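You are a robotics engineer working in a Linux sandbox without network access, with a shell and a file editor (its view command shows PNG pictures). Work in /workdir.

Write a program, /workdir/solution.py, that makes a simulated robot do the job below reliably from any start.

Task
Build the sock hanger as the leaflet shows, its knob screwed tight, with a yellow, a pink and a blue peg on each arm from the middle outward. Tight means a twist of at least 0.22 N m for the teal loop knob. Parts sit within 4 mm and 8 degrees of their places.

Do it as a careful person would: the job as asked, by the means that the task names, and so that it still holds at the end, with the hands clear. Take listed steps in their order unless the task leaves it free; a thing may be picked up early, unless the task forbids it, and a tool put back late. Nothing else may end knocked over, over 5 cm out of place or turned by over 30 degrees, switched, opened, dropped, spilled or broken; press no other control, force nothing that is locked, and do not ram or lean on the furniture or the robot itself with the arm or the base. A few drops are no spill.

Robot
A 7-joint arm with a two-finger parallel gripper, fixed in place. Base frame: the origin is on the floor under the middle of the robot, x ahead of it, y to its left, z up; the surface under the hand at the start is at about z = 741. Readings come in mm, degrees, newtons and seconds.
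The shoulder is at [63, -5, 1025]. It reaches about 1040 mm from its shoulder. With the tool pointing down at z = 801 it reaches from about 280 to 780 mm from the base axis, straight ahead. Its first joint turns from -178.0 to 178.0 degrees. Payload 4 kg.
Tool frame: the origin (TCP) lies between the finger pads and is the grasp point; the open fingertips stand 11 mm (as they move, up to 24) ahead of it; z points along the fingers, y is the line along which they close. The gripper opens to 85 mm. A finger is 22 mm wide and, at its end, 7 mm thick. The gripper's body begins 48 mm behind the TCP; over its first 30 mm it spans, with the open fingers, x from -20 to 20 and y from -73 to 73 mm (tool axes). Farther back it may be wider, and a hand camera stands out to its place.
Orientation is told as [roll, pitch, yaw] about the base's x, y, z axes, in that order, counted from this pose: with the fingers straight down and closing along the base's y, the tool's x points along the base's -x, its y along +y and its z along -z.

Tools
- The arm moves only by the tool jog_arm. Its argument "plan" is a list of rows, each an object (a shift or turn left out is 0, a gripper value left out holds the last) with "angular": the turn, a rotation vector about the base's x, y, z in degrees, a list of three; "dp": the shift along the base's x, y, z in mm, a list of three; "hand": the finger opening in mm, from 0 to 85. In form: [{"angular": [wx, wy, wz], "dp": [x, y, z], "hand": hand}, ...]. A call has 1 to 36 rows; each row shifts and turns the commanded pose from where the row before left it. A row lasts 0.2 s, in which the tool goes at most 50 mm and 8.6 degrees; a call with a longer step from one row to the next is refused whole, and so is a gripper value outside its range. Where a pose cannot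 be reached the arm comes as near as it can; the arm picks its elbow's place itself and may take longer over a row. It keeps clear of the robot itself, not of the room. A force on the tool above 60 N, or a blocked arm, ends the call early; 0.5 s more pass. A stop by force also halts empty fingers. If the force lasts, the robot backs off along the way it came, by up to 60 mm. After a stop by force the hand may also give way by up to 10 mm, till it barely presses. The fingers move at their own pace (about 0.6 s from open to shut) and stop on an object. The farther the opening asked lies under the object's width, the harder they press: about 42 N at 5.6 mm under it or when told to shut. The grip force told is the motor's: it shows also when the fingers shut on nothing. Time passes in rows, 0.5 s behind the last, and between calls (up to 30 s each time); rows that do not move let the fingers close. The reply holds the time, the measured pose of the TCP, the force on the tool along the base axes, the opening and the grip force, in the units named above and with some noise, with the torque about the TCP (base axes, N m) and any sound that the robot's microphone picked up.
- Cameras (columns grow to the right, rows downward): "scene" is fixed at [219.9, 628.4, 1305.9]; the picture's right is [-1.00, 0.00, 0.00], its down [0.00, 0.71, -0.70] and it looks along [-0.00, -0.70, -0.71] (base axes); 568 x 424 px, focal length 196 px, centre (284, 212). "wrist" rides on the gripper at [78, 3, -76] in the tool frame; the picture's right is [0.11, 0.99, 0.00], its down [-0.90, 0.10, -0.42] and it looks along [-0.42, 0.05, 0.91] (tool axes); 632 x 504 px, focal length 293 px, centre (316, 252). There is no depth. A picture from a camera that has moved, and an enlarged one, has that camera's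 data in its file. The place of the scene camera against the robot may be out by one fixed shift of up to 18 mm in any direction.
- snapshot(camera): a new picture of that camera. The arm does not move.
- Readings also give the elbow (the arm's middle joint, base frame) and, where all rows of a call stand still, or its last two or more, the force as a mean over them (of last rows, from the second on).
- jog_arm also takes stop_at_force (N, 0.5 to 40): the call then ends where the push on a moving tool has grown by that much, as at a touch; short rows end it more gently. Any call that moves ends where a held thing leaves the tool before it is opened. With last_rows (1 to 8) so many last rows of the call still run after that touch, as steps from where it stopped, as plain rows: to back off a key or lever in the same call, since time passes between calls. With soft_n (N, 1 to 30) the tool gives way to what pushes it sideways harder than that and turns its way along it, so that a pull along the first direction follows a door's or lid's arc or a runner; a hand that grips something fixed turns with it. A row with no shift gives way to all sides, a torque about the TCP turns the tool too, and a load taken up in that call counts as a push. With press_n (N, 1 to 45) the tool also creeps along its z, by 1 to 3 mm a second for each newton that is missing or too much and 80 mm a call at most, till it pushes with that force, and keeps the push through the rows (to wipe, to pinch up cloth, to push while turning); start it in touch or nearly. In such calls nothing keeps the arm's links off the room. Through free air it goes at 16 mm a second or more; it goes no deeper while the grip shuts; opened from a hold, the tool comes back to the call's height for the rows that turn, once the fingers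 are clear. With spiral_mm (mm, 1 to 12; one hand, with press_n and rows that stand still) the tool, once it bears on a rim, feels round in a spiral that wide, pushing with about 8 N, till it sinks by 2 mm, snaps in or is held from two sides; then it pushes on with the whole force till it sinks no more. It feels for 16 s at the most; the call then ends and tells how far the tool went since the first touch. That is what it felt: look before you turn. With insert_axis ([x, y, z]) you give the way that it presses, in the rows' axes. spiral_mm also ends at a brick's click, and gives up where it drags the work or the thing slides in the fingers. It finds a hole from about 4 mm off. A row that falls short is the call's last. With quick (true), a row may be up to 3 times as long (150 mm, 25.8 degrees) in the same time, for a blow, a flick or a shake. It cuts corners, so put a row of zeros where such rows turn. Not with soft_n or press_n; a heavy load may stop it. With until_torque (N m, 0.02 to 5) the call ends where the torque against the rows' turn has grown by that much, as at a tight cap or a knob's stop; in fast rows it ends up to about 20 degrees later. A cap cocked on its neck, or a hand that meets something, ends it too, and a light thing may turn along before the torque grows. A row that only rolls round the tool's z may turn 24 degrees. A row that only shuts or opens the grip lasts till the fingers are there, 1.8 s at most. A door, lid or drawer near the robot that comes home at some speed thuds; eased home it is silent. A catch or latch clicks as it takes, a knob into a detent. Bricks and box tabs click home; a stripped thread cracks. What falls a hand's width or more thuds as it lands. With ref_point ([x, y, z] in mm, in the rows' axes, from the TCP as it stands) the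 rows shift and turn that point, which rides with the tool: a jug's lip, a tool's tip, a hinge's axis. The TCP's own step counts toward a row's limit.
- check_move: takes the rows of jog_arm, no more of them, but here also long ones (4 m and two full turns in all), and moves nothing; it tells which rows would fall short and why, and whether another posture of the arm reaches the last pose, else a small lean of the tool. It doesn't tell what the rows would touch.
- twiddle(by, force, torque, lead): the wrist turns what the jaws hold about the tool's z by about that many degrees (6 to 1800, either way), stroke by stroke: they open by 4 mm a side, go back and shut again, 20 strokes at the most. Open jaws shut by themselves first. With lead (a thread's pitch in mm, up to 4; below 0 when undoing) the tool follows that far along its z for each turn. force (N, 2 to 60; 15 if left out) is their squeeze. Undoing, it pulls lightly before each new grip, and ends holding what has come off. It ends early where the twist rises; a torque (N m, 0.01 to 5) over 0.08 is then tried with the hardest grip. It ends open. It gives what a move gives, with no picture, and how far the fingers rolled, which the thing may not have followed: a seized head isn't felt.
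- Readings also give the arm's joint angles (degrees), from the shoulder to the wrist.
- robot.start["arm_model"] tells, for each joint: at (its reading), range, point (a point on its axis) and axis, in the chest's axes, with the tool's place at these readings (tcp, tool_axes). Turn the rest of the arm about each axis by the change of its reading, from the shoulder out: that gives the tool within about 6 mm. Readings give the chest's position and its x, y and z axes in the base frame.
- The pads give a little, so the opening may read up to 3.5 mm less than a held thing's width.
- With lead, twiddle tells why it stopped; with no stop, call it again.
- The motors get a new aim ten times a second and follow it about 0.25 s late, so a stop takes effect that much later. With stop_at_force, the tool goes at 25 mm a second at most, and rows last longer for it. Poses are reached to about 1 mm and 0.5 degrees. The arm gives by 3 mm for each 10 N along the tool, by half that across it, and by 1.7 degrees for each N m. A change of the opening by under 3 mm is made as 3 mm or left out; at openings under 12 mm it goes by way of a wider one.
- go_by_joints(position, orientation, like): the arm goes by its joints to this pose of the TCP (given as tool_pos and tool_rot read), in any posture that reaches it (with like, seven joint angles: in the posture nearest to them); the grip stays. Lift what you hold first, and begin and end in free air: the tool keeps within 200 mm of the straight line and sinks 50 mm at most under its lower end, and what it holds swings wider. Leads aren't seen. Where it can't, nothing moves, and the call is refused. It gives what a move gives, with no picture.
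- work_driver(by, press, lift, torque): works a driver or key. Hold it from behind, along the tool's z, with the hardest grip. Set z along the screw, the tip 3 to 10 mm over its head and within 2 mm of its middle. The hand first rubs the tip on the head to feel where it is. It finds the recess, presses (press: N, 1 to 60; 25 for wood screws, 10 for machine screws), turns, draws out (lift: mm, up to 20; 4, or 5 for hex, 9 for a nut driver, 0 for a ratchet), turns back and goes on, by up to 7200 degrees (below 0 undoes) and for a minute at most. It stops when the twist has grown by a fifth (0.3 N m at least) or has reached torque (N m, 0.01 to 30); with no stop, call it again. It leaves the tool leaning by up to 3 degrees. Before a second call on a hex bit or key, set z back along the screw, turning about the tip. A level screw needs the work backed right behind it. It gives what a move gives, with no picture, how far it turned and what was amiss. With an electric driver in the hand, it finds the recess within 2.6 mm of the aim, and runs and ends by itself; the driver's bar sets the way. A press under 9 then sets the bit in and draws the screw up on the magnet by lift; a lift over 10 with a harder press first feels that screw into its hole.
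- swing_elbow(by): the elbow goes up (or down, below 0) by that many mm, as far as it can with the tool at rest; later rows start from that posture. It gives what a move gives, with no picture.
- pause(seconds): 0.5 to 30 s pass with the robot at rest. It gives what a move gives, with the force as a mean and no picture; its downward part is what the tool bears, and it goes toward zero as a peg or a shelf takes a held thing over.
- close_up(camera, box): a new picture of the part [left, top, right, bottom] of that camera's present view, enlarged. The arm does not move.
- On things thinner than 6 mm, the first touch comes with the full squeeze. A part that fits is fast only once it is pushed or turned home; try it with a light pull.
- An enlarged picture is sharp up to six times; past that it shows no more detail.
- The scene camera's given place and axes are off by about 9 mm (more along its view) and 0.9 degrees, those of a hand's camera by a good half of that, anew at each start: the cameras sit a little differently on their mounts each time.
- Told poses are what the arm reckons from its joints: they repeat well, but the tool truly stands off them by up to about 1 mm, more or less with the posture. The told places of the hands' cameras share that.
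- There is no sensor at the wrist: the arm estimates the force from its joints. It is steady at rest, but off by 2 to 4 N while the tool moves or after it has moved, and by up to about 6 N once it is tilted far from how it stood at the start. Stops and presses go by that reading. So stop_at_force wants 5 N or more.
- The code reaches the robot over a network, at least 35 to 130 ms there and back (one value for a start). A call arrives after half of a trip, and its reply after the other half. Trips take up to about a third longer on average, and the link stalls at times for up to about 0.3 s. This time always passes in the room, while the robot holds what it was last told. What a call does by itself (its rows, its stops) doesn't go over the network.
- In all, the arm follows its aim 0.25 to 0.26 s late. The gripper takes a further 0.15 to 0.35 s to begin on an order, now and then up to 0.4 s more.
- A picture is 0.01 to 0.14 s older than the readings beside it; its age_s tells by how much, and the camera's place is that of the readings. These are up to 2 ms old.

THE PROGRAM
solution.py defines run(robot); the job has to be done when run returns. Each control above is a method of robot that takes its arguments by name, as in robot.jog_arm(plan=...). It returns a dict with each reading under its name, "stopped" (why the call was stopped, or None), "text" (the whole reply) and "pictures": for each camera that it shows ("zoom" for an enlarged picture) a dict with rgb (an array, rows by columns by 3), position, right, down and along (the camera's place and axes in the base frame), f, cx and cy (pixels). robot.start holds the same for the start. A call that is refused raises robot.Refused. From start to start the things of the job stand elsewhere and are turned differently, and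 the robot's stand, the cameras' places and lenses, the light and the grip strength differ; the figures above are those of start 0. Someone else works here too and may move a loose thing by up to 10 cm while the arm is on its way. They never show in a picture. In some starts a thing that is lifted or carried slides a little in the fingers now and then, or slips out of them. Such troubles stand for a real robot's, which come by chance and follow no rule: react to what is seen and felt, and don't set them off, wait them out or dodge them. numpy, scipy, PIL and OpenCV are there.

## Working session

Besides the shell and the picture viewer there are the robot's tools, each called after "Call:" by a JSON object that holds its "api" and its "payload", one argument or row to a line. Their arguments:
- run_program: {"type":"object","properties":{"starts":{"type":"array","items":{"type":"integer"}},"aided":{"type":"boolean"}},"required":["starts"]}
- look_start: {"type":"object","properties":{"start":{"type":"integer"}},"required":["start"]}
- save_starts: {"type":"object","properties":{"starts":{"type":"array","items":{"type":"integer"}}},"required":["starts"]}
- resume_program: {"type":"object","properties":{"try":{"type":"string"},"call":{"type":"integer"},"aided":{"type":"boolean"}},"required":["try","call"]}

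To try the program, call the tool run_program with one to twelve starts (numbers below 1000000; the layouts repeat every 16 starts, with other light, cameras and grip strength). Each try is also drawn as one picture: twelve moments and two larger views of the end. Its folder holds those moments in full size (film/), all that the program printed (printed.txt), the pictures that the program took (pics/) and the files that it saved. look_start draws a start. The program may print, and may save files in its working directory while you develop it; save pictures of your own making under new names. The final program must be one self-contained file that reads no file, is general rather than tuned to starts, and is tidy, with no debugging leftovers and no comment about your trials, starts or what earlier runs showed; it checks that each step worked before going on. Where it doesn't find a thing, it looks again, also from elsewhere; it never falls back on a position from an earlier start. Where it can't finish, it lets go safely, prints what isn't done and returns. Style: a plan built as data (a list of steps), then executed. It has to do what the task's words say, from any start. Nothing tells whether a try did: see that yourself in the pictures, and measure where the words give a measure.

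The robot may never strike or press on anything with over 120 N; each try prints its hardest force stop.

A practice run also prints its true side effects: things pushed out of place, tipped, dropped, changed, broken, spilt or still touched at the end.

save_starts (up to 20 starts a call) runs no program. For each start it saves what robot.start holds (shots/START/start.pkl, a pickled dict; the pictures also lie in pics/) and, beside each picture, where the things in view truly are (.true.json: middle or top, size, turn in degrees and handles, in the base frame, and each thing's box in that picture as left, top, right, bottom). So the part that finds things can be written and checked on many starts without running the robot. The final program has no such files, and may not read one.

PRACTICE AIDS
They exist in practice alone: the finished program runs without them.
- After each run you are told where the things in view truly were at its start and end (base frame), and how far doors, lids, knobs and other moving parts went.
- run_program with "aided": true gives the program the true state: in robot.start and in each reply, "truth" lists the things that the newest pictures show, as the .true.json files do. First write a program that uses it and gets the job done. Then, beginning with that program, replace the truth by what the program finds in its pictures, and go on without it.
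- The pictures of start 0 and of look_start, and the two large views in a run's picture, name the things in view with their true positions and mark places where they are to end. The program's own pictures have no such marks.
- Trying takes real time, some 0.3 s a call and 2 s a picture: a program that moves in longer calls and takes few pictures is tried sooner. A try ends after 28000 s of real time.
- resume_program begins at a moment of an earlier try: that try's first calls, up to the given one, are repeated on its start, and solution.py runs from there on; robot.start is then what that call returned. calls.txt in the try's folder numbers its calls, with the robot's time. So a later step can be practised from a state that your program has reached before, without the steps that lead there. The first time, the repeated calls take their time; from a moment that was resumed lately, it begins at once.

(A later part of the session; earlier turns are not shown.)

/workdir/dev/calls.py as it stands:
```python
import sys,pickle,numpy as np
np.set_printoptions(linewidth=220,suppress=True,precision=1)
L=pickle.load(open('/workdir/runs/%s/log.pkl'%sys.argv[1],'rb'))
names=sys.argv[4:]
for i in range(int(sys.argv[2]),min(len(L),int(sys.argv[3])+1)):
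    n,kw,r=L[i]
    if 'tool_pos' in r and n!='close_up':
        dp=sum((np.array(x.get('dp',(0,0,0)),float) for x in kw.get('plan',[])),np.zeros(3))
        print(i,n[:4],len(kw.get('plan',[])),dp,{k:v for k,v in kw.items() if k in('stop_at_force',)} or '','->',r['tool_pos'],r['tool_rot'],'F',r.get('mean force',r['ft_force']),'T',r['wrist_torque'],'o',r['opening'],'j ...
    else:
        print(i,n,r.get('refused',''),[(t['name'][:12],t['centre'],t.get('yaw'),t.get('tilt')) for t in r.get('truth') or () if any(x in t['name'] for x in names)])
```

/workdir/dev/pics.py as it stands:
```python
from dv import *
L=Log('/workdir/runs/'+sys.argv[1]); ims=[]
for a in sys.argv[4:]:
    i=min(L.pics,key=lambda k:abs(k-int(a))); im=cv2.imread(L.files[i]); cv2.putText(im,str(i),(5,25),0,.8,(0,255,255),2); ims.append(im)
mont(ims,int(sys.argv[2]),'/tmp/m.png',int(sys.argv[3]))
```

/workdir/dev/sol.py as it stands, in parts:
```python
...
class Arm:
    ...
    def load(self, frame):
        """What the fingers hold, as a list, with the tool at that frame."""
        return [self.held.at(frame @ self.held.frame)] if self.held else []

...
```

View /tmp/m.png

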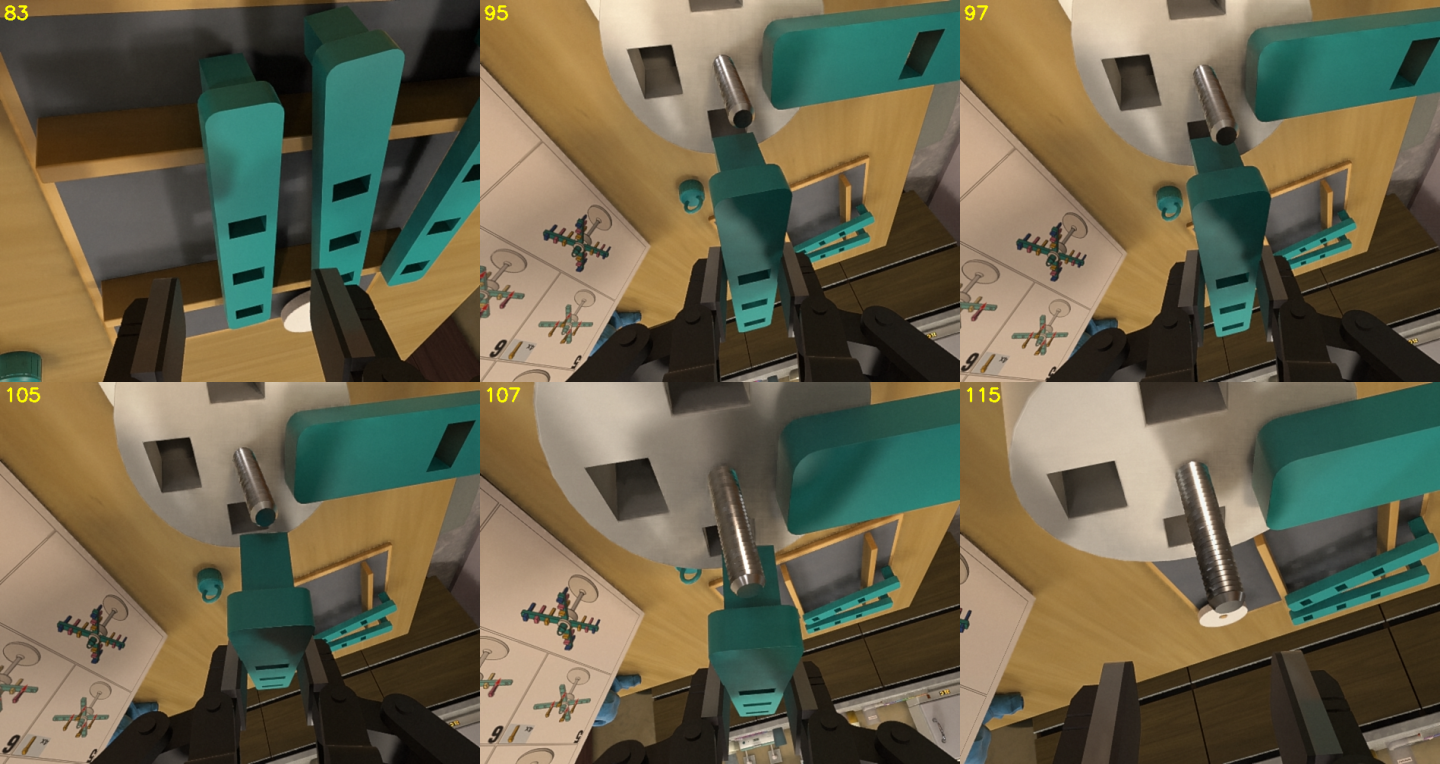

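```bash
cd /workdir && for s in 10 14; do echo "=== $s"; cat runs/019_start$s/out.txt | grep -a -v -E "by joints|SAVED|hanger \[|host|lifted|sighting.* 0.00$" | cut -c1-170 | sed -n 1,78p; done
```

```text
=== 10
[39] rack [ 575.2  -73.7  749.8   -0.1   -0.1 -179.7] 0.46 12
[45] stock arm [473.  553.8 775.2  -1.7   0.1  -4.4] 0.97
[45] stock arm [465.1 450.7 774.9  -0.4   0.2  -4.4] 0.92
[45] stock arm [556.6 619.6 771.7  -0.8  13.6 143.8] 0.91
[45] stock arm [477.1 491.8 774.6  -6.    0.   -0.2] 0.90
[45] stock cover [679.5 558.6 756.4   0.   -2.1  -2.3] 0.93
[53] stock knob [647.4 429.4 764.5 -18.6  88.5  12.9] 0.76
[53] scale 95.95 table 740.67 fix [-2.1 -0.6  6.4 -0.3  0.4 -0. ]
[53] take arm [473.  553.8 775.6  -1.7   0.1  -4.4] grip [ 42.4   0.   22.4 180.   12.  180. ] 24.08 0.07 10
[59]   seen [ 0.   0.9 -0.7  1.2 -0.1  0. ] 0.84
[64]   shut 23.90 [0.3 0.4 0.3 0.1 0.3 0.1] [0.22 0.84 1.7 ]
[71]   held [ 0.1  0.6 -0.5 -0.1  0.1 -0.2] 0.98 23.90
[73]   held [ 0.1  0.1 -0.2  0.3 -0.1 -0. ] 0.97 23.90
[75]   at 23.16 [ 0.7 -0.2 23.  -0.  -0.3  0.2] [ 0.09  0.51 -0.13] False None
[76]   at 19.16 [-0.4 -0.1 19.7 -0.2  0.3 -0.2] [ 0.55  0.7  -0.05] False None
[77]   at 14.16 [ 0.2  0.9 13.3  0.1 -0.2 -0.2] [ 1.3   0.85 -0.6 ] False None
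[78]   at 1 [ 0.2  0.1  1.3 -0.1  0.   0.1] [-1.01  1.54  1.22] False None
[81]   sighting arm 1 [ 0.9  0.  -0.3 -0.3  2.3  0. ] 0.91
[81] take arm [477.1 491.8 776.4  -6.    0.   -0.2] grip [ 77.4   0.   22.4 180.   12.  180. ] 24.08 0.65 10
[88]   seen [-0.2  1.5 -1.3  4.7  0.2 -0. ] 0.97
[93]   shut 24.40 [-0.1  0.  -0.3  0.1 -0.   0.3] [0.03 1.74 1.05]
[95] Trying again to set the four arms into the hub, as the arm slipped out of the fingers.
[111] stock arm [474.8 492.9 774.7   0.2  -0.2  -3.9] 0.98
[111] take arm [465.  449.8 775.5  -1.9  -0.2  -4.4] grip [ 45.    0.   20.6 180.    0.  180. ] 24.08 0.00 2.50
[117]   seen [-0.4  0.8 -0.5  1.4  0.4 -0. ] 0.94
[122]   shut 23.90 [-0.1  0.3 -0.2 -0.1  0.2  0.3] [1.59 0.49 1.55]
[128]   held [ 0.5  0.4 -1.   0.2 -0.3 -0.1] 0.93 23.90
[130]   held [ 0.   0.  -0.1  0.3 -0.  -0. ] 0.93 23.90
[132]   at 23.16 [ 0.3 -0.  22.7 -0.1  0.1  0.1] [-0.07  0.15  0.94] False None
[133]   at 19.16 [-0.   0.2 19.2  0.3 -0.2  0.1] [-1.39  0.97  0.99] False None
[134]   at 14.16 [-0.   0.4 14.3 -0.2  0.2  0.1] [-1.02  0.99  0.55] False None
[135]   at 1 [ 0.1  0.1  1.1 -0.1  0.1  0.1] [-0.52  1.01  0.96] False None
[138]   sighting arm 2 [ 1.  -0.3 -1.3 -0.5  1.8  0.2] 1.00
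[138] take arm [474.8 492.9 775.1   0.2  -0.2  -3.9] grip [ 45.    0.   20.6 180.    0.  180. ] 24.08 0.00 10
[144]   seen [-0.3  0.5 -0.4 -0.4  0.4  0. ] 0.95
[149]   shut 23.90 [ 0.2  0.9 -0.3  0.4 -0.2  0.1] [-0.09  1.52  1.21]
[155]   held [ 0.   0.5 -0.6 -0.  -0.1 -0. ] 0.87 23.90
[157]   held [ 0.1  0.  -0.2  0.2 -0.1  0. ] 0.85 23.90
[159]   at 23.16 [ 0.1  0.2 24.2  0.1  0.   0.3] [-0.42 -0.08  0.48] False None
[160]   at 19.16 [ 0.2 -0.1 18.  -0.1 -0.4 -0.3] [ 0.69 -0.68  1.23] False None
[161]   at 14.16 [-0.3 -0.1 14.2  0.2  0.   0.2] [ 1.23 -0.85  0.83] False None
[162]   at 1 [ 0.1 -0.   0.8  0.2  0.   0.2] [ 0.47  0.26 -0.41] False None
[165]   sighting arm 3 [ 0.6 -0.2 -0.5 -0.4  1.9  0.1] 1.00
[165] take arm [556.2 618.4 773.3   0.7  13.5 143.8] grip [  54.9    8.1   21.8 -160.4   22.8 -172.2] 24.08 2.33 10
[170]   seen [ 0.9 -1.6 -1.8 -0.4 -0.1  0.1] 0.82
[175]   shut 26.50 [-0.1  0.1  0.1  0.  -0.2 -0.3] [-0.84  1.01  0.63]
[181]   held [-0.4 -0.7 -0.  -0.2  0.1 -0.1] 0.38 26.50
[181] Trying again to set the four arms into the hub, as the arm sits askew in the fingers.
[186]   held [-0.5 -0.8  0.  -0.3  0.1  0. ] 0.40 26.50
[188]   held [ 0.2 -0.5 -0.2  0.1 -0.1  0.2] 0.40 26.50
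[188] Trying again to set the four arms into the hub, as the arm sits askew in the fingers.
[193]   held [ 0.  -1.   0.   0.2  0.   0.5] 0.41 26.00
[195]   held [ 0.2 -0.3 -0.2 -0.  -0.1  0.2] 0.43 26.00
[197]   at 1 [-0.7  0.2  1.3 -0.   0.3  0.1] [ 0.14  0.51 -0.77] False None
[213] stock arm [490.1 450.8 797.6   3.8  10.6  17.8] 0.88
[213] take arm [490.1 450.8 798.2   3.8  10.6  17.8] grip [ 42.4   0.   22.4 180.  -12.   -0. ] 24.08 0.07 10
[219]   seen [ 0.2 -0.  -0.8  0.  -0.  -0. ] 0.97
[224]   shut 23.90 [ 0.1 -0.4  0.2  0.  -0.   0. ] [-0.59  0.73  1.67]
[233]   held [ 0.4 -0.5 -1.7  0.5  2.8  0.1] 0.96 23.90
[235]   held [-0.  -0.   0.1  0.3  0.   0. ] 0.97 23.90
[237]   at 23.16 [ 0.   0.3 22.9 -0.1 -0.2 -0.1] [-0.12 -0.26  0.14] False None
[238]   at 19.16 [ 0.4  0.6 19.  -0.1 -0.2 -0.1] [-0.53  0.38  0.09] False None
[239]   at 14.16 [-0.2  0.1 15.   0.1  0.3  0.2] [0.77 2.47 0.46] False None
[240]   at 1 [-0.2  0.   0.9  0.1 -0.1  0.1] [1.06 4.13 0.96] False None
[243]   sighting arm 4 [ 0.4  0.2 -0.5  1.3  2.2  0.1] 0.92
[243] take cover [678.5 557.6 757.6   1.2  -0.7  -1.5] grip [ -2.6  -2.6  20.8 180.  -24.   45. ] 52.77 0.28 10
[248]   seen [ 2.   1.4  0.7 -1.4  0.6  0.7] 1.00
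[253]   shut 53.50 [ 0.5  0.2 -0.4 -0.2 -0.   0.1] [0.14 1.09 0.07]
[259]   held [ 0.9  0.3 -1.   0.2 -0.6 -0.1] 0.83 53.50
[261]   held [-0.  -0.  -0.2 -0.2  0.3  0.1] 0.86 53.50
[263]   at 22.97 [ 0.8  0.  22.7 -0.3 -0.  -0.4] [-0.65 -0.22  0.15] False None
[264]   at 18.97 [-0.1  0.4 19.3  0.2 -0.4  0.2] [-0.31  1.86  0.44] False None
[265]   at 13.97 [ 0.3 -0.1 14.3  0.3  0.2  0.2] [-0.8   2.49  0.61] False None
[266]   at 1 [ 0.1 -0.   2.1  0.2  0.1  0.1] [-1.38  2.6   2.  ] False None
[269]   sighting cover [-0.5 -0.1  3.2 -0.3 -0.3  0.5] 1.00
[269] Trying again to set the knob on the stud, as the part is out of the hand's reach.
[282] Trying again to set the knob on the stud, as the part is out of the hand's reach.
[292] Trying again to set the knob on the stud, as the part is out of the hand's reach.
=== 14
[36] rack [ 529.4    0.7  749.9   -0.    -0.2 -172.3] 0.51 12
[44] stock arm [407.2 657.9 774.4   0.2  -0.6  -6.6] 0.95
[44] stock arm [389.6 605.6 774.8   0.3  -0.5  -3.8] 0.93
[44] stock arm [401.2 566.1 775.7  -0.4  -0.1 -17.8] 0.87
[44] stock arm [518.1 709.  772.2   0.1  13.3 159.6] 0.83
[44] stock cover [607.6 659.6 758.1  -1.1   1.  178.2] 0.91
[44] stock knob [ 588.7  572.3  750.2    0.7    0.7 -114.2] 0.83
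[44] scale 97.50 table 740.33 fix [-2.5  1.2  3.5  0.5 -0.4  0. ]
[44] take arm [401.2 566.1 775.7  -0.4  -0.1 -17.8] grip [ 80.    0.   20.6 180.    0.  180. ] 24.47 0.58 10
[50]   seen [-0.3  1.1 -0.6  0.2  0.3  0.1] 1.00
[55]   shut 24.80 [ 0.2 -1.  -0.5 -0.1  0.2 -0.4] [-0.86 -0.18  0.36]
[61]   held [ 0.2  0.6 -0.9 -0.7 -0.3 -0. ] 1.00 24.80
[63]   held [ 0.   0.  -0.1  0.1 -0.   0. ] 1.00 24.80
[65]   at 23.52 [ 0.4 -0.7 22.9  0.1 -0.2  0.2] [-0.3   0.15  0.75] False None
[66]   at 19.52 [-0.1  0.2 20.1 -0.1  0.2  0.2] [-0.21  0.84  0.37] False None
[67]   at 14.52 [-0.2 -0.2 14.   0.1 -0.1 -0.1] [-1.08  0.94  0.36] False None
[68]   at 1 [-0.1  0.2  1.1  0.1 -0.1 -0.1] [-1.16  0.84  0.87] False None
[71]   sighting arm 2 [ 0.7  0.2 -0.2 -0.2  2.   0. ] 1.00
[71] take arm [389.6 605.6 775.2   0.3  -0.5  -3.8] grip [ 57.4   0.   22.4 180.   12.  180. ] 24.47 0.32 7
[77]   seen [-0.6 -3.5  0.4  0.2  0.3  1.5] 0.00
[77] Trying again to set the four arms into the hub, as the arm is no longer where it was.
[91] stock arm [393.6 581.4 774.4  -0.6  -0.5 -11.9] 0.97
[91] take arm [393.6 581.4 775.4  -0.6  -0.5 -11.9] grip [ 39.9   0.   23.  180.   24.  180. ] 24.47 0.28 10
[97]   seen [-0.   0.8 -0.3  0.3  0.4 -0. ] 0.58
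[102]   shut 24.40 [-0.5 -0.3 -2.   0.   0.   0.1] [-1.9  -1.39  1.96]
[108]   held [ 0.9 -0.1 -0.5  0.1 -0.3  0.1] 0.81 24.40
[110]   held [ 0.2 -0.  -0.1 -0.2 -0.   0. ] 0.84 24.40
[112]   at 23.52 [ 0.   0.2 23.3 -0.1  0.2  0.2] [0.44 0.53 0.55] False None
[113]   at 19.52 [ 0.1  0.  19.6 -0.1  0.2  0.2] [0.35 1.21 0.8 ] False None
[114]   at 14.52 [-0.8  0.2 14.2  0.1 -0.2 -0.3] [0.94 0.46 1.55] False None
[115]   at 1 [ 0.7 -0.9  1.2  0.1 -0.2  0.2] [1.1  0.13 1.36] False None
[125]   hanger sought [-0.8 -0.4  0.  -0.  -0.  -0.1] 0.61
[133] Trying again to set the four arms into the hub, as the arm 4 is not in its place.
[147] stock arm [504.7 337.  761.3  -0.6   8.6 -52.7] 0.89
[147] take arm [504.7 337.  763.4  -0.6   8.6 -52.7] grip [ 50.1   0.   23.  180.   24.    0. ] 24.47 0.28 10
[153]   seen [-0.1  0.7 -2.6  0.8  0.2  0.2] 0.89
[158]   shut 24.40 [ 0.2 -0.5  0.2  0.2  0.1 -0.1] [0.42 0.78 2.19]
[164]   held [-0.1  0.   0.   0.3  0.2 -0.1] 0.97 24.40
[166]   held [-0. -0. -0.  0. -0.  0.] 0.97 24.40
[168]   at 23.52 [-0.  -0.1 22.6 -0.1 -0.4 -0.1] [ 0.44 -0.15 -0.28] False None
[169]   at 19.52 [-0.   0.3 20.2  0.2  0.3 -0.2] [ 0.72 -0.23  0.78] False None
[170]   at 14.52 [-0.  -0.3 14.4 -0.2  0.1  0.3] [ 1.07 -0.51  1.32] False None
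[171]   at 1 [-0.1  0.3  1.1 -0.2  0.1 -0.1] [ 0.26 -1.05  0.22] False None
[187]   hanger sought [-0.4  0.1  0.   0.   0.  -0.1] 0.67
[191] Trying again to set the four arms into the hub, as the arm 4 is not in its place.
[218] stock arm [565.9 455.2 751.2 178.6  -0.  -52.6] 0.76
[218] take arm [407.7 657.7 775.4  -0.4  -0.4  -6.4] grip [ 37.8   0.   22.6 180.  -35.   -0. ] 24.47 0.60 10
[224]   seen [ 0.2  1.1 -0.1  0.1  0.5  0.1] 1.00
[229]   shut 24.40 [ 0.1 -0.1 -0.4  0.  -0.  -0.1] [-2.21 -1.36 -1.56]
[240]   hanger sought [-0.3 -1.1  0.   0.   0.   0.1] 0.98
[247]   held [-0.  -0.2 -0.5  0.2 -0.1  0.1] 1.00 24.40
[249]   held [ 0.   0.  -0.2 -0.  -0.1 -0. ] 0.98 24.40
[251]   at 23.52 [-0.1 -0.3 23.  -0.  -0.2  0.2] [-0.29 -0.17 -0.43] False None
[252]   at 19.52 [ 0.1 -0.1 20.2  0.  -0.1  0.2] [0.34 0.41 0.68] False None
[253]   at 14.52 [-0.   0.4 14.6 -0.   0.3  0.1] [0.71 0.49 0.22] False None
[254]   at 1 [-0.   0.3  0.6  0.1 -0.1 -0.4] [1.07 1.17 0.97] False None
[257]   sighting arm 4 [-0.1  0.1 -0.   0.   2.   0. ] 0.97
[257] Trying again to set the four arms into the hub, as the part is out of the hand's reach.
[270] Trying again to set the four arms into the hub, as the part is out of the hand's reach.
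[283] Trying again to set the four arms into the hub, as the part is out of the hand's reach.
[293] Trying again to set the four arms into the hub, as the part is out of the hand's reach.
[303] Trying again to set the four arms into the hub, as the part is out of the hand's reach.
[313] Stopped, as the part is out of the hand's reach. Not done: set the four arms into the hub; lay the cover on the arms; set the knob on the stud; screw the knob tight
```

```bash
cd /workdir && python3 dev/calls.py 019_start14 110 119 arm | cut -c1-260;  python3 dev/calls.py 019_start14 166 175 arm | cut -c1-260; python3 dev/calls.py 019_start10 88 97 arm | cut -c1-330; python3 dev/pics.py 019_start14 3 480 97 110 118 153 166 174
```

```text
110 close_up  [('teal hanger ', [459.0, 733.0, 751.0], 160.0, 13), ('teal hanger ', [474.0, 652.0, 770.0], -6.0, 0), ('teal hanger ', [543.0, 288.0, 943.0], -52.0, 179), ('teal hanger ', [434.0, 429.0, 888.0], 128.0, 2)]
111 jog_ 3 [-0.3  0.6 -4. ] {'stop_at_force': 7.0} -> [525.5, 309.8, 947.5] [0.2, -24.0, -52.8] F [-1.05, -0.55, -3.03] T [-0.1, -0.36, 0.13] o 24.4 j [ 41  41 -10  71  31  76  68]  
112 jog_ 3 [ 0.1 -0.1 -2.3] {'stop_at_force': 7} -> [526.0, 309.8, 944.8] [0.0, -23.5, -52.2] F [-0.61, -0.02, -2.48] T [-0.08, -0.11, 0.2] o 24.4 j [ 40  41 -11  71  31  76  69]  
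113 jog_ 3 [-0.4 -0.1 -3.6] {'stop_at_force': 7} -> [525.9, 309.6, 941.1] [0.0, -23.5, -52.2] F [-0.7, 0.66, -2.23] T [-0.27, -0.13, 0.17] o 24.4 j [ 40  41 -11  72  31  75  69]  
114 jog_ 3 [-0.3  0.1 -4.9] {'stop_at_force': 7} -> [525.0, 310.3, 936.0] [0.2, -23.9, -52.8] F [-0.11, -0.09, -1.48] T [0.03, -0.08, 0.22] o 24.4 j [ 41  42 -10  72  32  75  68]  
115 jog_ 5 [  0.6  -0.6 -13.4] {'stop_at_force': 7} -> [525.3, 308.7, 923.0] [0.2, -23.9, -52.3] F [0.05, -0.42, -1.67] T [0.02, -0.01, 0.21] o 24.4 j [ 41  42 -10  74  32  72  67]  
116 jog_ 3 [0. 0. 0.]  -> [525.4, 308.7, 923.1] [0.0, -23.5, -52.2] F [-0.17, -0.65, -1.45] T [-0.01, -0.1, 0.12] o 34.6 j [ 40  42 -10  73  32  73  68]  
117 jog_ 6 [-13.4  17.3  50.4]  -> [512.4, 326.6, 973.5] [0.1, -23.4, -52.2] F [-0.34, -1.87, -2.13] T [0.24, -0.17, 0.0] o 34.6 j [ 42  40 -11  68  30  80  69]  
118 close_up  [('teal hanger ', [459.0, 733.0, 751.0], 160.0, 13), ('teal hanger ', [474.0, 652.0, 770.0], -6.0, 0), ('teal hanger ', [547.0, 285.0, 768.0], -53.0, 171), ('teal hanger ', [434.0, 429.0, 888.0], 128.0, 2)]
119 jog_ 5 [ 0.   0.  47.1]  -> [512.3, 326.4, 1020.1] [0.1, -23.4, -52.2] F [-1.19, 0.0, -3.0] T [-0.22, -0.34, -0.05] o 34.6 j [ 43  38 -12  62  30  87  72]  
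166 close_up  [('teal hanger ', [459.0, 733.0, 751.0], 160.0, 13), ('teal hanger ', [474.0, 652.0, 770.0], -6.0, 0), ('teal hanger ', [543.0, 288.0, 943.0], -52.0, 180), ('teal hanger ', [434.0, 429.0, 888.0], 128.0, 2)]
167 jog_ 3 [-0.2 -0.5 -3.9] {'stop_at_force': 7.0} -> [533.1, 299.7, 944.8] [0.0, -24.0, 128.3] F [-0.7, 1.19, 1.46] T [-0.21, -0.33, -0.01] o 24.4 j [ 36  46  34  67 -44  88 -53]  
168 jog_ 3 [-0.3  0.6 -2.2] {'stop_at_force': 7} -> [532.6, 300.4, 942.0] [0.3, -23.3, 127.7] F [-0.26, 1.04, 1.18] T [-0.3, -0.16, 0.14] o 24.4 j [ 36  46  34  67 -44  88 -53]  
169 jog_ 3 [ 0.2 -0.1 -3.4] {'stop_at_force': 7} -> [532.9, 300.3, 939.0] [-0.1, -24.0, 127.8] F [0.02, 0.96, 2.24] T [-0.2, -0.14, 0.23] o 24.4 j [ 36  46  34  68 -44  87 -53]  
170 jog_ 4 [-0.1  0.  -5.4] {'stop_at_force': 7} -> [532.9, 300.4, 933.4] [0.4, -23.8, 128.1] F [0.37, 0.68, 2.78] T [-0.28, 0.01, 0.22] o 24.4 j [ 36  47  33  67 -44  87 -52]  
171 jog_ 5 [ -0.1  -0.1 -13.3] {'stop_at_force': 7} -> [533.0, 300.6, 920.1] [0.4, -23.8, 127.7] F [-0.44, 0.14, 1.68] T [-0.14, -0.06, 0.26] o 24.4 j [ 36  47  33  69 -44  86 -52]  
172 jog_ 3 [0. 0. 0.]  -> [532.9, 300.6, 920.2] [-0.1, -24.0, 127.9] F [-0.65, 0.22, 1.76] T [-0.15, -0.11, 0.16] o 34.6 j [ 36  47  33  69 -45  85 -51]  
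173 jog_ 6 [ 13.7 -17.7  50.2]  -> [546.9, 282.7, 971.0] [-0.1, -23.9, 127.9] F [0.9, -0.19, 0.29] T [-0.08, 0.06, -0.09] o 34.6 j [ 34  46  35  62 -44  93 -53]  
174 close_up  [('teal hanger ', [459.0, 733.0, 751.0], 160.0, 13), ('teal hanger ', [474.0, 652.0, 770.0], -6.0, 0), ('teal hanger ', [608.0, 404.0, 756.0], -53.0, 180), ('teal hanger ', [434.0, 429.0, 888.0], 128.0, 2)]
175 jog_ 5 [ 0.   0.  49.6]  -> [546.3, 282.7, 1019.9] [0.0, -23.7, 127.8] F [0.71, 0.3, 0.97] T [-0.06, 0.03, 0.06] o 34.6 j [ 33  44  35  56 -43  99 -58]  
88 close_up  [('teal hanger ', [507.0, 657.0, 751.0], 144.0, 13), ('teal hanger ', [631.0, 329.0, 887.0], 77.0, 2), ('teal hanger ', [542.0, 493.0, 770.0], 0.0, 0), ('teal hanger ', [530.0, 446.0, 770.0], -4.0, 0)]
89 jog_ 3 [  4.8  -5.4 -24.2]  -> [547.6, 494.3, 827.9] [-1.2, -12.0, -0.2] F [0.94, 0.89, -0.22] T [-0.17, 0.24, -0.07] o 44.3 j [ 37  64 -38  50  47  71 110]  
90 jog_ 5 [  3.2  -0.5 -13.3] {'stop_at_force': 7.0} -> [551.7, 493.5, 814.8] [-1.4, -11.8, 0.2] F [0.25, 1.06, 1.56] T [0.0, 0.1, -0.01] o 44.3 j [ 37  66 -38  50  47  70 110]  
91 jog_ 5 [  1.9  -0.1 -13.9] {'stop_at_force': 7.0} -> [553.3, 493.3, 801.0] [-1.4, -11.8, 0.2] F [0.23, 0.46, 0.81] T [0.04, 0.02, 0.07] o 44.3 j [ 37  66 -37  50  48  69 110]  
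92 jog_ 3 [ 1.1  0.  -4. ] {'stop_at_force': 7.0} -> [554.5, 493.4, 797.2] [-1.4, -11.8, -0.3] F [0.17, 1.67, 0.99] T [-0.05, 0.11, 0.16] o 44.3 j [ 37  67 -37  50  48  69 110]  
93 jog_ 3 [0. 0. 0.]  -> [554.5, 493.4, 797.3] [-1.4, -11.8, -0.3] F [0.03, 1.74, 1.05] T [-0.03, 0.14, 0.17] o 24.4 j [ 37  67 -37  50  48  69 110]  
94 jog_ 6 [ 0.  0. 35.]  -> [554.1, 493.8, 832.2] [-1.4, -11.8, -0.2] F [0.03, 1.03, 0.74] T [-0.11, 0.07, -0.05] o 24.4 j [ 37  65 -38  48  46  72 112]  
95 jog_ 9 [ -4.3  -5.  208.2]  -> [549.7, 489.2, 1040.1] [-1.4, -11.7, -0.2] F [1.1, 1.9, 0.1] T [-0.33, 0.24, 0.18] o 0.0 j [ 45  60 -38  15  45 102 128] stopped in row 8: the held thing left the tool; the commanded pose is now the measured one 
96 jog_ 3 [0. 0. 0.]  -> [549.3, 489.2, 1040.2] [-1.4, -11.8, -0.2] F [0.49, 2.03, 0.23] T [-0.24, 0.09, 0.05] o 85.3 j [ 45  60 -38  15  45 102 128]  
97 close_up  [('teal hanger ', [507.0, 657.0, 751.0], 144.0, 13), ('teal hanger ', [631.0, 329.0, 887.0], 77.0, 2), ('teal hanger ', [540.0, 489.0, 770.0], -4.0, 0), ('teal hanger ', [530.0, 446.0, 770.0], -4.0, 0)]
```

View /tmp/m.png

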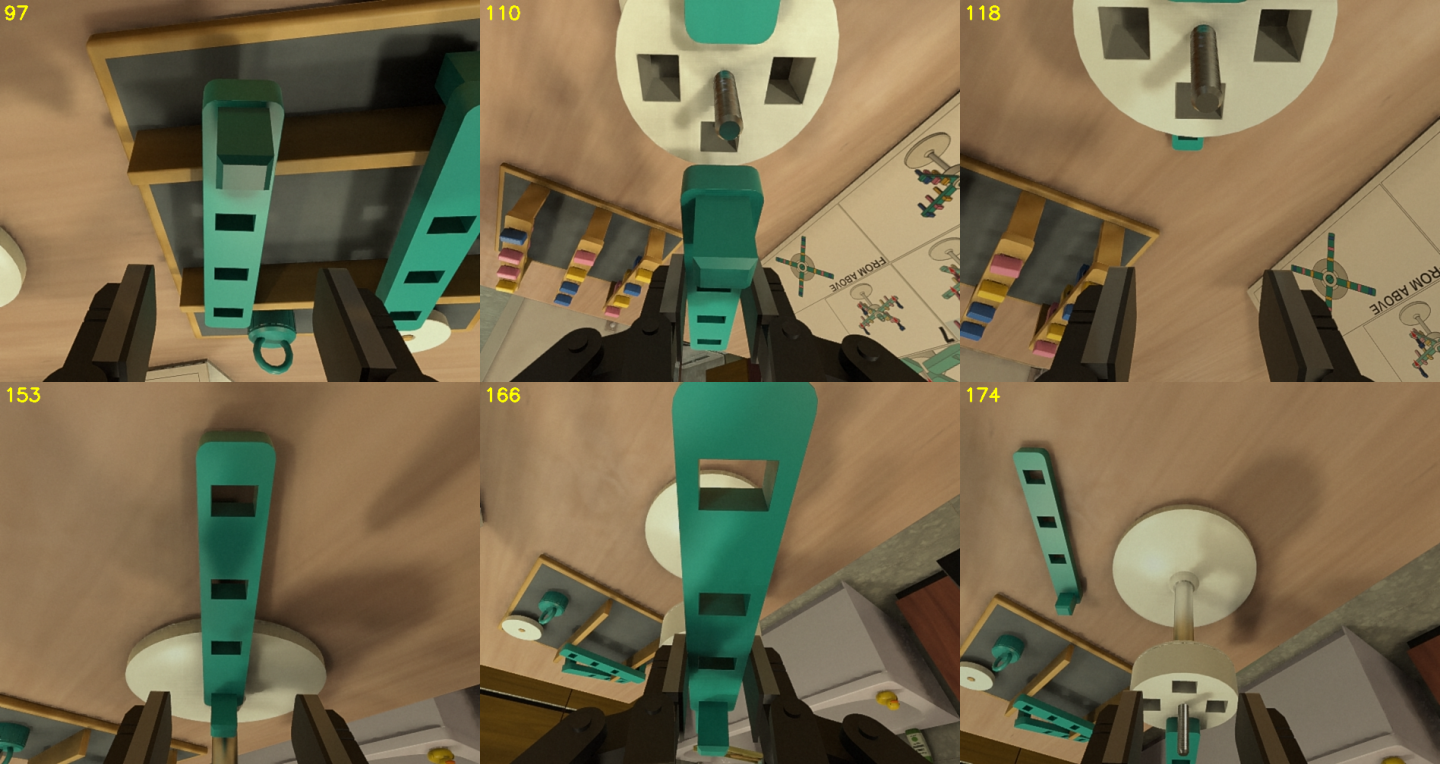

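```bash
cd /workdir && cat > dev/t31.py <<'E'
import pickle,glob,numpy as np
for s in range(16):
    d=(glob.glob('/workdir/runs/019_start%d'%s) or glob.glob('/workdir/runs/016_start%d'%s))[0]
    L=pickle.load(open(d+'/log.pkl','rb')); T=L[0][2]['truth']
    print(s,[(t['name'].split()[-1],t['tilt']) for t in T if t.get('tilt',0)>4], len(T))
print([ (t['name'],t['centre'],t.get('size')) for t in T if not any(k in t['name'] for k in ('peg','arm'))])
E
python3 dev/t31.py; for s in 13; do echo "=== $s"; cat runs/019_start$s/out.txt | grep -a -v -E "by joints|SAVED|hanger \[" | awk -F'[][]' '$2>365 && $2<430' | cut -c1-170; done;  for s in 15; do echo "=== $s"; cat runs/019_start$s/out.txt | grep -a -v -E "by joints|SAVED" | awk -F'[][]' '$2>725 && $2<802' | cut -c1-170; done; grep -a -A3 twists runs/019_start*/out.txt | cut -c1-330
```

```text
0 [] 16
1 [('arm', 5), ('knob', 88)] 16
2 [('arm', 10)] 16
3 [('knob', 88)] 16
4 [] 16
5 [('arm', 13), ('arm', 13), ('knob', 88)] 16
6 [('arm', 96), ('knob', 87)] 16
7 [('knob', 87)] 16
8 [] 16
9 [('arm', 16), ('arm', 7)] 16
10 [('arm', 13), ('knob', 88)] 16
11 [('arm', 13), ('knob', 88)] 16
12 [('arm', 9), ('knob', 90)] 16
13 [] 16
14 [('arm', 13)] 16
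15 [] 16
[('sock hanger stand', [637.0, 309.0, 838.0], [147.0, 147.0, 198.0]), ('white hub cover', [694.0, 627.0, 761.0], [56.0, 56.0, 9.0]), ('teal loop knob', [680.0, 517.0, 771.0], [33.0, 33.0, 46.0])]
=== 13
[369]   shut 11.10 [ 0.5  0.  -0.6  0.   0.   0. ] [ 0.94  0.07 -0.9 ]
[370]   lifted 11.10 [ 0.18 -0.62 -1.54] None
[375]   held [-0.1  2.4 -3.4  9.5 -0.1  0.1] 0.91 11.10
[375]   host [ 0.3  0.  -0.  -0.1 -0.  -0.1] 0.87
[377]   held [-0.   3.3 -8.6  9.3  0.2 -0.2] 0.99 11.10
[377]   host [-0.3 -0.1  0.   0.   0.   0. ] 0.93
[379]   at 49.85 [ 0.3  0.3 49.1 -0.1  0.1  0.1] [0.25 1.17 0.67] False None
[380]   at 45.85 [ 0.4  0.4 46.9 -0.1  0.1  0.1] [0.39 1.45 1.23] False None
[381]   at 40.85 [-0.2 -0.  40.4 -0.1  0.1  0.1] [0.53 1.56 0.75] False None
[382]   at 1 [ 1.3 -6.3  5.9 -1.  -0.2  0.1] [0.15 7.64 6.46] False None
[389]   pressed 6 -0.23 6.19
[393]   sighting yellow peg on arm 4 [ -0.   0.   0.   0.   0. 180.] 0.00
[403]   sighting yellow peg on arm 4 [ -0.2   1.1  -0.1   0.9   0.1 179.4] 0.00
[403] Trying again to hang a yellow peg in each inner slot, as the yellow peg on arm 4 is not in its place.
[410]   sighting yellow peg on arm 4 [ 0.   0.1  0.  -0.   0.  -0. ] 0.00
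[428] stock yellow peg [ 686.5  435.1  760.    13.6   86.7 -116.7] 0.83
[428] Trying again to hang a yellow peg in each inner slot, as the part is out of the hand's reach.
=== 15
[728]   pressed 5 2.12 8.01
[732]   sighting blue peg on arm 4 [ 0.3 -0.7  0.5  0.6  0.7 -0. ] 1.00
[732] take blue peg [572.3  61.5 807.2  -0.1  -0.1 -99.8] grip [  7.2   0.   28.1 180.  -35.  180. ] 24.43 1.60 10
[736]   hanger [-0.7  0.4 -0.  -0.   0.   0. ] 0.92
[738]   seen [-0.6 -0.7 -0.   0.  -0.   6.9] 0.75
[743]   shut 24.50 [ 0.5 -0.1 -0.3 -0.1 -0.3 -0.1] [0.34 2.34 2.18]
[744]   lifted 24.50 [0.33 1.61 0.56] None
[747]   hanger [ 0.1  0.8 -0.   0.  -0.  -0.4] 0.86
[749]   held [  2.2  -0.1  -1.6  -0.3 -11.5   0.4] 1.00 24.50
[749]   host [-0.2 -0.2  0.2  0.   0.2  0.2] 0.20
[751]   held [-0.   0.2 -0.2 -0.  -0.  -0. ] 1.00 24.50
[751]   host [ 0.2 -0.1  0.  -0.   0.   0.1] 0.89
[753]   at 51.69 [ 0.4 -0.  51.8 -0.2 -0.2 -0.3] [0.37 0.13 0.17] False None
[754]   at 47.69 [ 0.3  0.2 48.7  0.1  0.5  0.2] [ 0.09 -0.06  1.03] False None
[755]   at 42.69 [-0.2  0.6 48.  -0.   0.3 -0.1] [-2.17 -1.16  6.57] True None
[757]   held [ 0.  -0.1 -0.3  0.1 -0.1 -0. ] 1.00 24.50
[757]   host [ 0.2  0.   0.  -0.   0.  -0.1] 1.00
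[759]   held [ 0.1 -0.1 -0.2  0.  -0.4  0. ] 1.00 24.50
[759]   host [-0.3  0.1  0.  -0.   0.  -0. ] 0.91
[761]   at 51.69 [-0.1 -0.2 51.3 -0.1  0.1 -0.1] [0.56 0.41 0.07] False None
[762]   at 47.69 [ 0.9  0.3 48.7 -0.1  0.1 -0.1] [1.3  0.59 1.36] False None
[763]   at 42.69 [-0.4  0.2 47.5 -0.1  0.4 -0.1] [-1.57 -0.85  6.84] True None
[765]   held [ 0. -0. -0.  0. -0. -0.] 1.00 24.50
[765]   host [ 0.2 -0.1  0.  -0.   0.  -0. ] 0.99
[767]   held [ 0. -0.  0.  0. -0. -0.] 1.00 24.50
[767]   host [ 0.  -0.1  0.  -0.   0.   0. ] 0.86
[769]   at 51.69 [ 0.6  0.1 51.7  0.1 -0.  -0.1] [0.   0.63 0.51] False None
[770]   at 47.69 [-0.3  0.5 48.2 -0.3  0.3  0.4] [0.7  0.53 1.76] False None
[771]   at 42.69 [-0.5  0.5 47.8 -0.2  0.3 -0.2] [-0.09  0.68  5.48] False None
[772]   at 1 [ 0.7 -0.2 -3.5  0.2  0.1  0.3] [1.71 1.97 3.93] False None
[773]   pressed 0 -1.46 4.34
[777]   sighting blue peg on arm 1 [  -0.1   -0.1   -0.    -0.1    0.  -180. ] 0.00
[780]   hanger [-2.8 -0.3 -0.  -0.  -0.   0.2] 0.78
[787]   sighting blue peg on arm 1 [  0.  -0.  -0.  -0.  -0. 180.] 0.00
[787] Trying again to hang a blue peg in each outer slot, as the blue peg on arm 1 is not in its place.
[790]   hanger [-1.1 -0.7 -0.   0.   0.   0.3] 0.86
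[794]   sighting blue peg on arm 1 [ 0.  0.  0.  0.  0. -0.] 0.00
[801] stock blue peg [ 686.2  448.5  745.    32.3   88.  -179.4] 0.88
[801] Trying again to hang a blue peg in each outer slot, as the part is out of the hand's reach.
runs/019_start13/out.txt:[253] twists [ 0.2   0.15  0.01  0.04  0.1   0.01 -0.01 -0.01  0.04  0.12  0.22  0.2   0.29  0.27  0.25  0.18  0.15  0.24  0.32  0.34  0.32  0.44  0.51  0.46] [ 0.32 -0.18 -0.69]
runs/019_start13/out.txt-[258]   hanger [-1.  -0.7 -0.   0.   0.  -1.1] 0.94
runs/019_start13/out.txt-[262]   sighting arm 1 [-0.4  0.4  0.5 -0.   0.3 -0.2] 0.96
runs/019_start13/out.txt-[262]   sighting arm 2 [-0.2  0.3 -0.1 -0.2  0.1 -0.3] 0.97
--
runs/019_start15/out.txt:[342] twists [-0.02  0.07  0.02  0.03  0.13  0.1  -0.02 -0.01  0.06  0.01 -0.04  0.    0.   -0.03 -0.1  -0.04 -0.03  0.08  0.03  0.17  0.02  0.11  0.08  0.08  0.03 -0.01  0.08 -0.01 -0.06 -0.01 -0.02  0.    0.1
runs/019_start15/out.txt- -0.07 -0.09 -0.07 -0.04 -0.05 -0.07 -0.07 -0.07 -0.14 -0.26 -0.18 -0.03 -0.13 -0.1  -0.05 -0.04  0.03 -0.04  0.   -0.25  0.    0.2   0.18  0.23  0.2   0.14  0.13  0.31  0.23  0.28  0.33  0.31  0.28
runs/019_start15/out.txt-  0.26  0.34  0.4   0.45  0.5   0.48] [-0.17  1.02  1.76]
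runs/019_start15/out.txt-[347]   hanger [-0.2 -0.7  0.  -0.  -0.   0.2] 0.27
--
runs/019_start3/out.txt:[306] twists [0.3  0.36 0.23 0.3  0.32 0.36 0.3  0.36 0.4  0.48 0.46] [ 0.47 -2.43  1.22]
runs/019_start3/out.txt-[311]   hanger [-0.2 -0.2 -0.   0.  -0.  -1. ] 0.86
runs/019_start3/out.txt-[315]   sighting arm 1 [-0.4 -0.3 -0.1 -0.9  0.   0. ] 0.99
runs/019_start3/out.txt-[315]   sighting arm 2 [-0.3 -0.3  0.3 -1.1  0.1  0.1] 0.97
--
runs/019_start8/out.txt:[322] twists [0.31 0.36 0.22 0.4  0.31 0.29 0.43 0.62] [ 0.64  0.64 -1.21]
runs/019_start8/out.txt-[327]   hanger [-0.   0.6  0.   0.   0.  -0.2] 0.97
runs/019_start8/out.txt-[331]   sighting arm 1 [ 0.2 -0.1  0.1  0.1  0.  -0.1] 0.99
runs/019_start8/out.txt-[331]   sighting arm 2 [ 0.4  0.1 -0.1 -0.5  0.  -0.1] 0.99
--
runs/019_start9/out.txt:[268] twists [0.07 0.05 0.12 0.13 0.07 0.2  0.12 0.14 0.16 0.27 0.42 0.33 0.25 0.24 0.3  0.3  0.44 0.38 0.41 0.65] [ 2.05 -1.02  0.73]
runs/019_start9/out.txt-[273]   hanger [-0.9 -0.7 -0.   0.  -0.  -0.8] 0.82
runs/019_start9/out.txt-[277]   sighting arm 1 [-0.4  0.3  1.2  1.   0.1 -0.2] 1.00
runs/019_start9/out.txt-[277]   sighting arm 2 [-0.2 -0.1  0.7  0.2  0.2  1.2] 1.00
```

```bash
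cd /workdir && grep -a -E "take|held" runs/019_start13/out.txt | awk -F'[][]' '$2>255 && $2<380' | cut -c1-150; python3 dev/calls.py 019_start13 364 393 yellow | grep close_up | cut -c1-330;  python3 dev/calls.py 019_start15 749 777 blue | cut -c1-300 | sed -n '1p;19,29p'; python3 dev/calls.py 019_start14 40 97 arm | grep close_up | cut -c1-330 | sed -n '3p;4p;5p;8,12p'; python3 dev/pics.py 019_start13 3 480 364 375 377; cp /tmp/m.png /tmp/a.png;  python3 dev/pics.py 019_start15 3 480 749 767 777; python3 -c "
import cv2,numpy as np
cv2.imwrite('/tmp/m.png',np.vstack([cv2.imread('/tmp/a.png'),cv2.imread('/tmp/m.png')]))"
```

```text
[262] take yellow peg [714.9 149.2 814.8   0.    0.1  99.4] grip [   0.     0.    26.5 -180.     0.   -90. ] 11.29 0.00 10
[278]   held [ 0.2  0.8  0.1 -0.5  0.4  0.1] 0.92 11.10
[280]   held [-0.1 -0.6  0.6  0.4 -0.2  0. ] 0.89 11.10
[293] take yellow peg [580.5 -16.9 815.    0.    0.1  99.4] grip [   0.     0.    26.5 -180.     0.   -90. ] 11.29 0.00 10
[309]   held [-0.3 -0.9  0.3 -0.2 -0.4 -0.1] 0.87 11.10
[311]   held [-0.  -0.2  0.2  0.1 -0.1 -0.1] 0.87 11.10
[323] take yellow peg [643.8  89.5 814.9   0.    0.1  99.4] grip [   0.     2.7   28.3 -180.   -12.   -90. ] 11.29 0.07 10
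[340]   held [ 0.2 -0.5  0.   0.   0.6  0.1] 0.79 11.10
[342]   held [ 0.   0.1 -0.2 -0.1 -0.1  0.1] 0.91 11.10
[358] take yellow peg [730.4  55.9 814.9   0.    0.1  99.4] grip [   0.     5.3   28.9 -180.   -24.   -90. ] 11.29 0.28 10
[375]   held [-0.1  2.4 -3.4  9.5 -0.1  0.1] 0.91 11.10
[377]   held [-0.   3.3 -8.6  9.3  0.2 -0.2] 0.99 11.10
364 close_up  [('yellow hangi', [730.0, 56.0, 797.0], 99.0, 0), ('yellow hangi', [605.0, 253.0, 899.0], 79.0, 0), ('yellow hangi', [630.0, 392.0, 899.0], 79.0, 1), ('yellow hangi', [549.0, 334.0, 899.0], -10.0, 0)]
373 close_up  [('yellow hangi', [687.0, 310.0, 1035.0], 170.0, 0), ('yellow hangi', [605.0, 253.0, 899.0], 79.0, 0), ('yellow hangi', [630.0, 392.0, 899.0], 79.0, 1), ('yellow hangi', [549.0, 334.0, 899.0], -10.0, 0)]
375 close_up  [('yellow hangi', [687.0, 312.0, 963.0], 171.0, 0), ('yellow hangi', [605.0, 253.0, 899.0], 79.0, 0), ('yellow hangi', [630.0, 392.0, 899.0], 79.0, 1), ('yellow hangi', [549.0, 334.0, 899.0], -10.0, 0)]
377 close_up  [('yellow hangi', [688.0, 315.0, 959.0], 170.0, 9), ('yellow hangi', [605.0, 253.0, 899.0], 79.0, 0), ('yellow hangi', [630.0, 392.0, 899.0], 79.0, 1), ('yellow hangi', [549.0, 334.0, 899.0], -10.0, 0)]
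393 close_up  [('yellow hangi', [700.0, 455.0, 754.0], 50.0, 89), ('yellow hangi', [603.0, 252.0, 899.0], 77.0, 0), ('yellow hangi', [635.0, 389.0, 899.0], 76.0, 1), ('yellow hangi', [551.0, 335.0, 899.0], -13.0, 0)]
749 close_up  [('blue hanging', [710.0, 174.0, 895.0], -62.0, 0)]
767 close_up  [('blue hanging', [710.0, 174.0, 895.0], -62.0, 0)]
768 jog_ 3 [-0.4  0.4 -4.3] {'stop_at_force': 7.0} -> [763.8, 374.0, 995.5] [1.0, 46.4, -151.9] F [-0.93, 0.18, 1.75] T [-0.11, 0.04, -0.12] o 24.5 j [28 43  0 71  4 20 -4]  
769 jog_ 3 [ 0.4 -0.2 -2.1] {'stop_at_force': 7} -> [763.8, 373.9, 993.5] [1.0, 46.4, -151.9] F [-0.93, 0.81, 2.26] T [-0.18, 0.17, -0.06] o 24.5 j [28 43  0 71  4 20 -4]  
770 jog_ 3 [ 0.4 -0.1 -4.1] {'stop_at_force': 7} -> [764.7, 373.6, 989.9] [0.4, 46.7, -151.9] F [-0.23, 0.71, 3.51] T [-0.14, 0.21, 0.05] o 24.5 j [27 43 -1 72  4 19 -3]  
771 jog_ 4 [-0.5  0.2 -5.5] {'stop_at_force': 7} -> [764.9, 373.8, 989.5] [0.5, 46.7, -152.4] F [-1.02, 0.86, 7.23] T [-0.1, 0.24, 0.1] o 24.5 j [28 43  0 72  4 19 -4]  
772 jog_ 12 [ -0.7  -0.  -46.7] {'stop_at_force': 15.0} -> [763.4, 373.6, 938.2] [1.1, 46.5, -151.5] F [0.78, 2.15, 5.68] T [-0.31, 0.32, -0.22] o 24.7 j [28 46  0 75  4 12 -4]  
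773 jog_ 3 [ 0.   0.  -1.2]  -> [763.2, 373.9, 937.8] [1.2, 46.6, -151.5] F [0.84, 1.59, 6.09] T [-0.28, 0.31, -0.19] o 24.7 j [28 46  0 75  4 12 -4]  
774 jog_ 3 [0.  0.  1.3]  -> [763.2, 374.0, 938.0] [1.1, 46.5, -151.5] F [1.23, 1.83, 5.57] T [-0.27, 0.34, -0.2] o 24.7 j [28 46  0 75  4 12 -4]  
775 jog_ 3 [0. 0. 0.]  -> [763.4, 374.0, 937.1] [1.4, 46.1, -151.3] F [-0.17, 1.72, 2.31] T [-0.25, -0.12, -0.3] o 34.3 j [28 46  0 75  4 13 -4]  
776 jog_ 6 [-35.4 -17.8  38.1]  -> [728.1, 356.3, 975.0] [1.4, 46.1, -151.3] F [-0.07, 2.47, 1.04] T [-0.26, 0.08, -0.28] o 34.3 j [29 39  0 82  4 13 -4]  
777 close_up  [('blue hanging', [706.0, 172.0, 895.0], -62.0, 0)]
48 close_up  [('teal hanger ', [459.0, 733.0, 751.0], 160.0, 13), ('teal hanger ', [474.0, 652.0, 770.0], -6.0, 0), ('teal hanger ', [456.0, 603.0, 770.0], -4.0, 0), ('teal hanger ', [465.0, 548.0, 770.0], -18.0, 0)]
50 close_up  [('teal hanger ', [459.0, 733.0, 751.0], 160.0, 13), ('teal hanger ', [474.0, 652.0, 770.0], -6.0, 0), ('teal hanger ', [456.0, 603.0, 770.0], -4.0, 0), ('teal hanger ', [465.0, 548.0, 770.0], -18.0, 0)]
59 close_up  [('teal hanger ', [459.0, 733.0, 751.0], 160.0, 13), ('teal hanger ', [474.0, 652.0, 770.0], -6.0, 0), ('teal hanger ', [456.0, 603.0, 770.0], -4.0, 0), ('teal hanger ', [433.0, 428.0, 1012.0], 127.0, 1)]
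71 close_up  [('teal hanger ', [459.0, 733.0, 751.0], 160.0, 13), ('teal hanger ', [474.0, 652.0, 770.0], -6.0, 0), ('teal hanger ', [456.0, 603.0, 770.0], -4.0, 0), ('teal hanger ', [434.0, 429.0, 888.0], 128.0, 2)]
75 close_up  [('teal hanger ', [459.0, 733.0, 751.0], 160.0, 13), ('teal hanger ', [474.0, 652.0, 770.0], -6.0, 0), ('teal hanger ', [456.0, 603.0, 770.0], -4.0, 0), ('teal hanger ', [434.0, 429.0, 888.0], 128.0, 2)]
77 close_up  [('teal hanger ', [459.0, 733.0, 751.0], 160.0, 13), ('teal hanger ', [474.0, 652.0, 770.0], -6.0, 0), ('teal hanger ', [459.0, 570.0, 792.0], -12.0, 180), ('teal hanger ', [434.0, 429.0, 888.0], 128.0, 2)]
80 close_up  [('teal hanger ', [459.0, 733.0, 751.0], 160.0, 13), ('teal hanger ', [474.0, 652.0, 770.0], -6.0, 0), ('teal hanger ', [459.0, 570.0, 792.0], -12.0, 180), ('teal hanger ', [434.0, 429.0, 888.0], 128.0, 2)]
82 close_up  [('teal hanger ', [459.0, 733.0, 751.0], 160.0, 13), ('teal hanger ', [474.0, 652.0, 770.0], -6.0, 0), ('teal hanger ', [459.0, 570.0, 792.0], -12.0, 180), ('teal hanger ', [434.0, 429.0, 888.0], 128.0, 2)]
```

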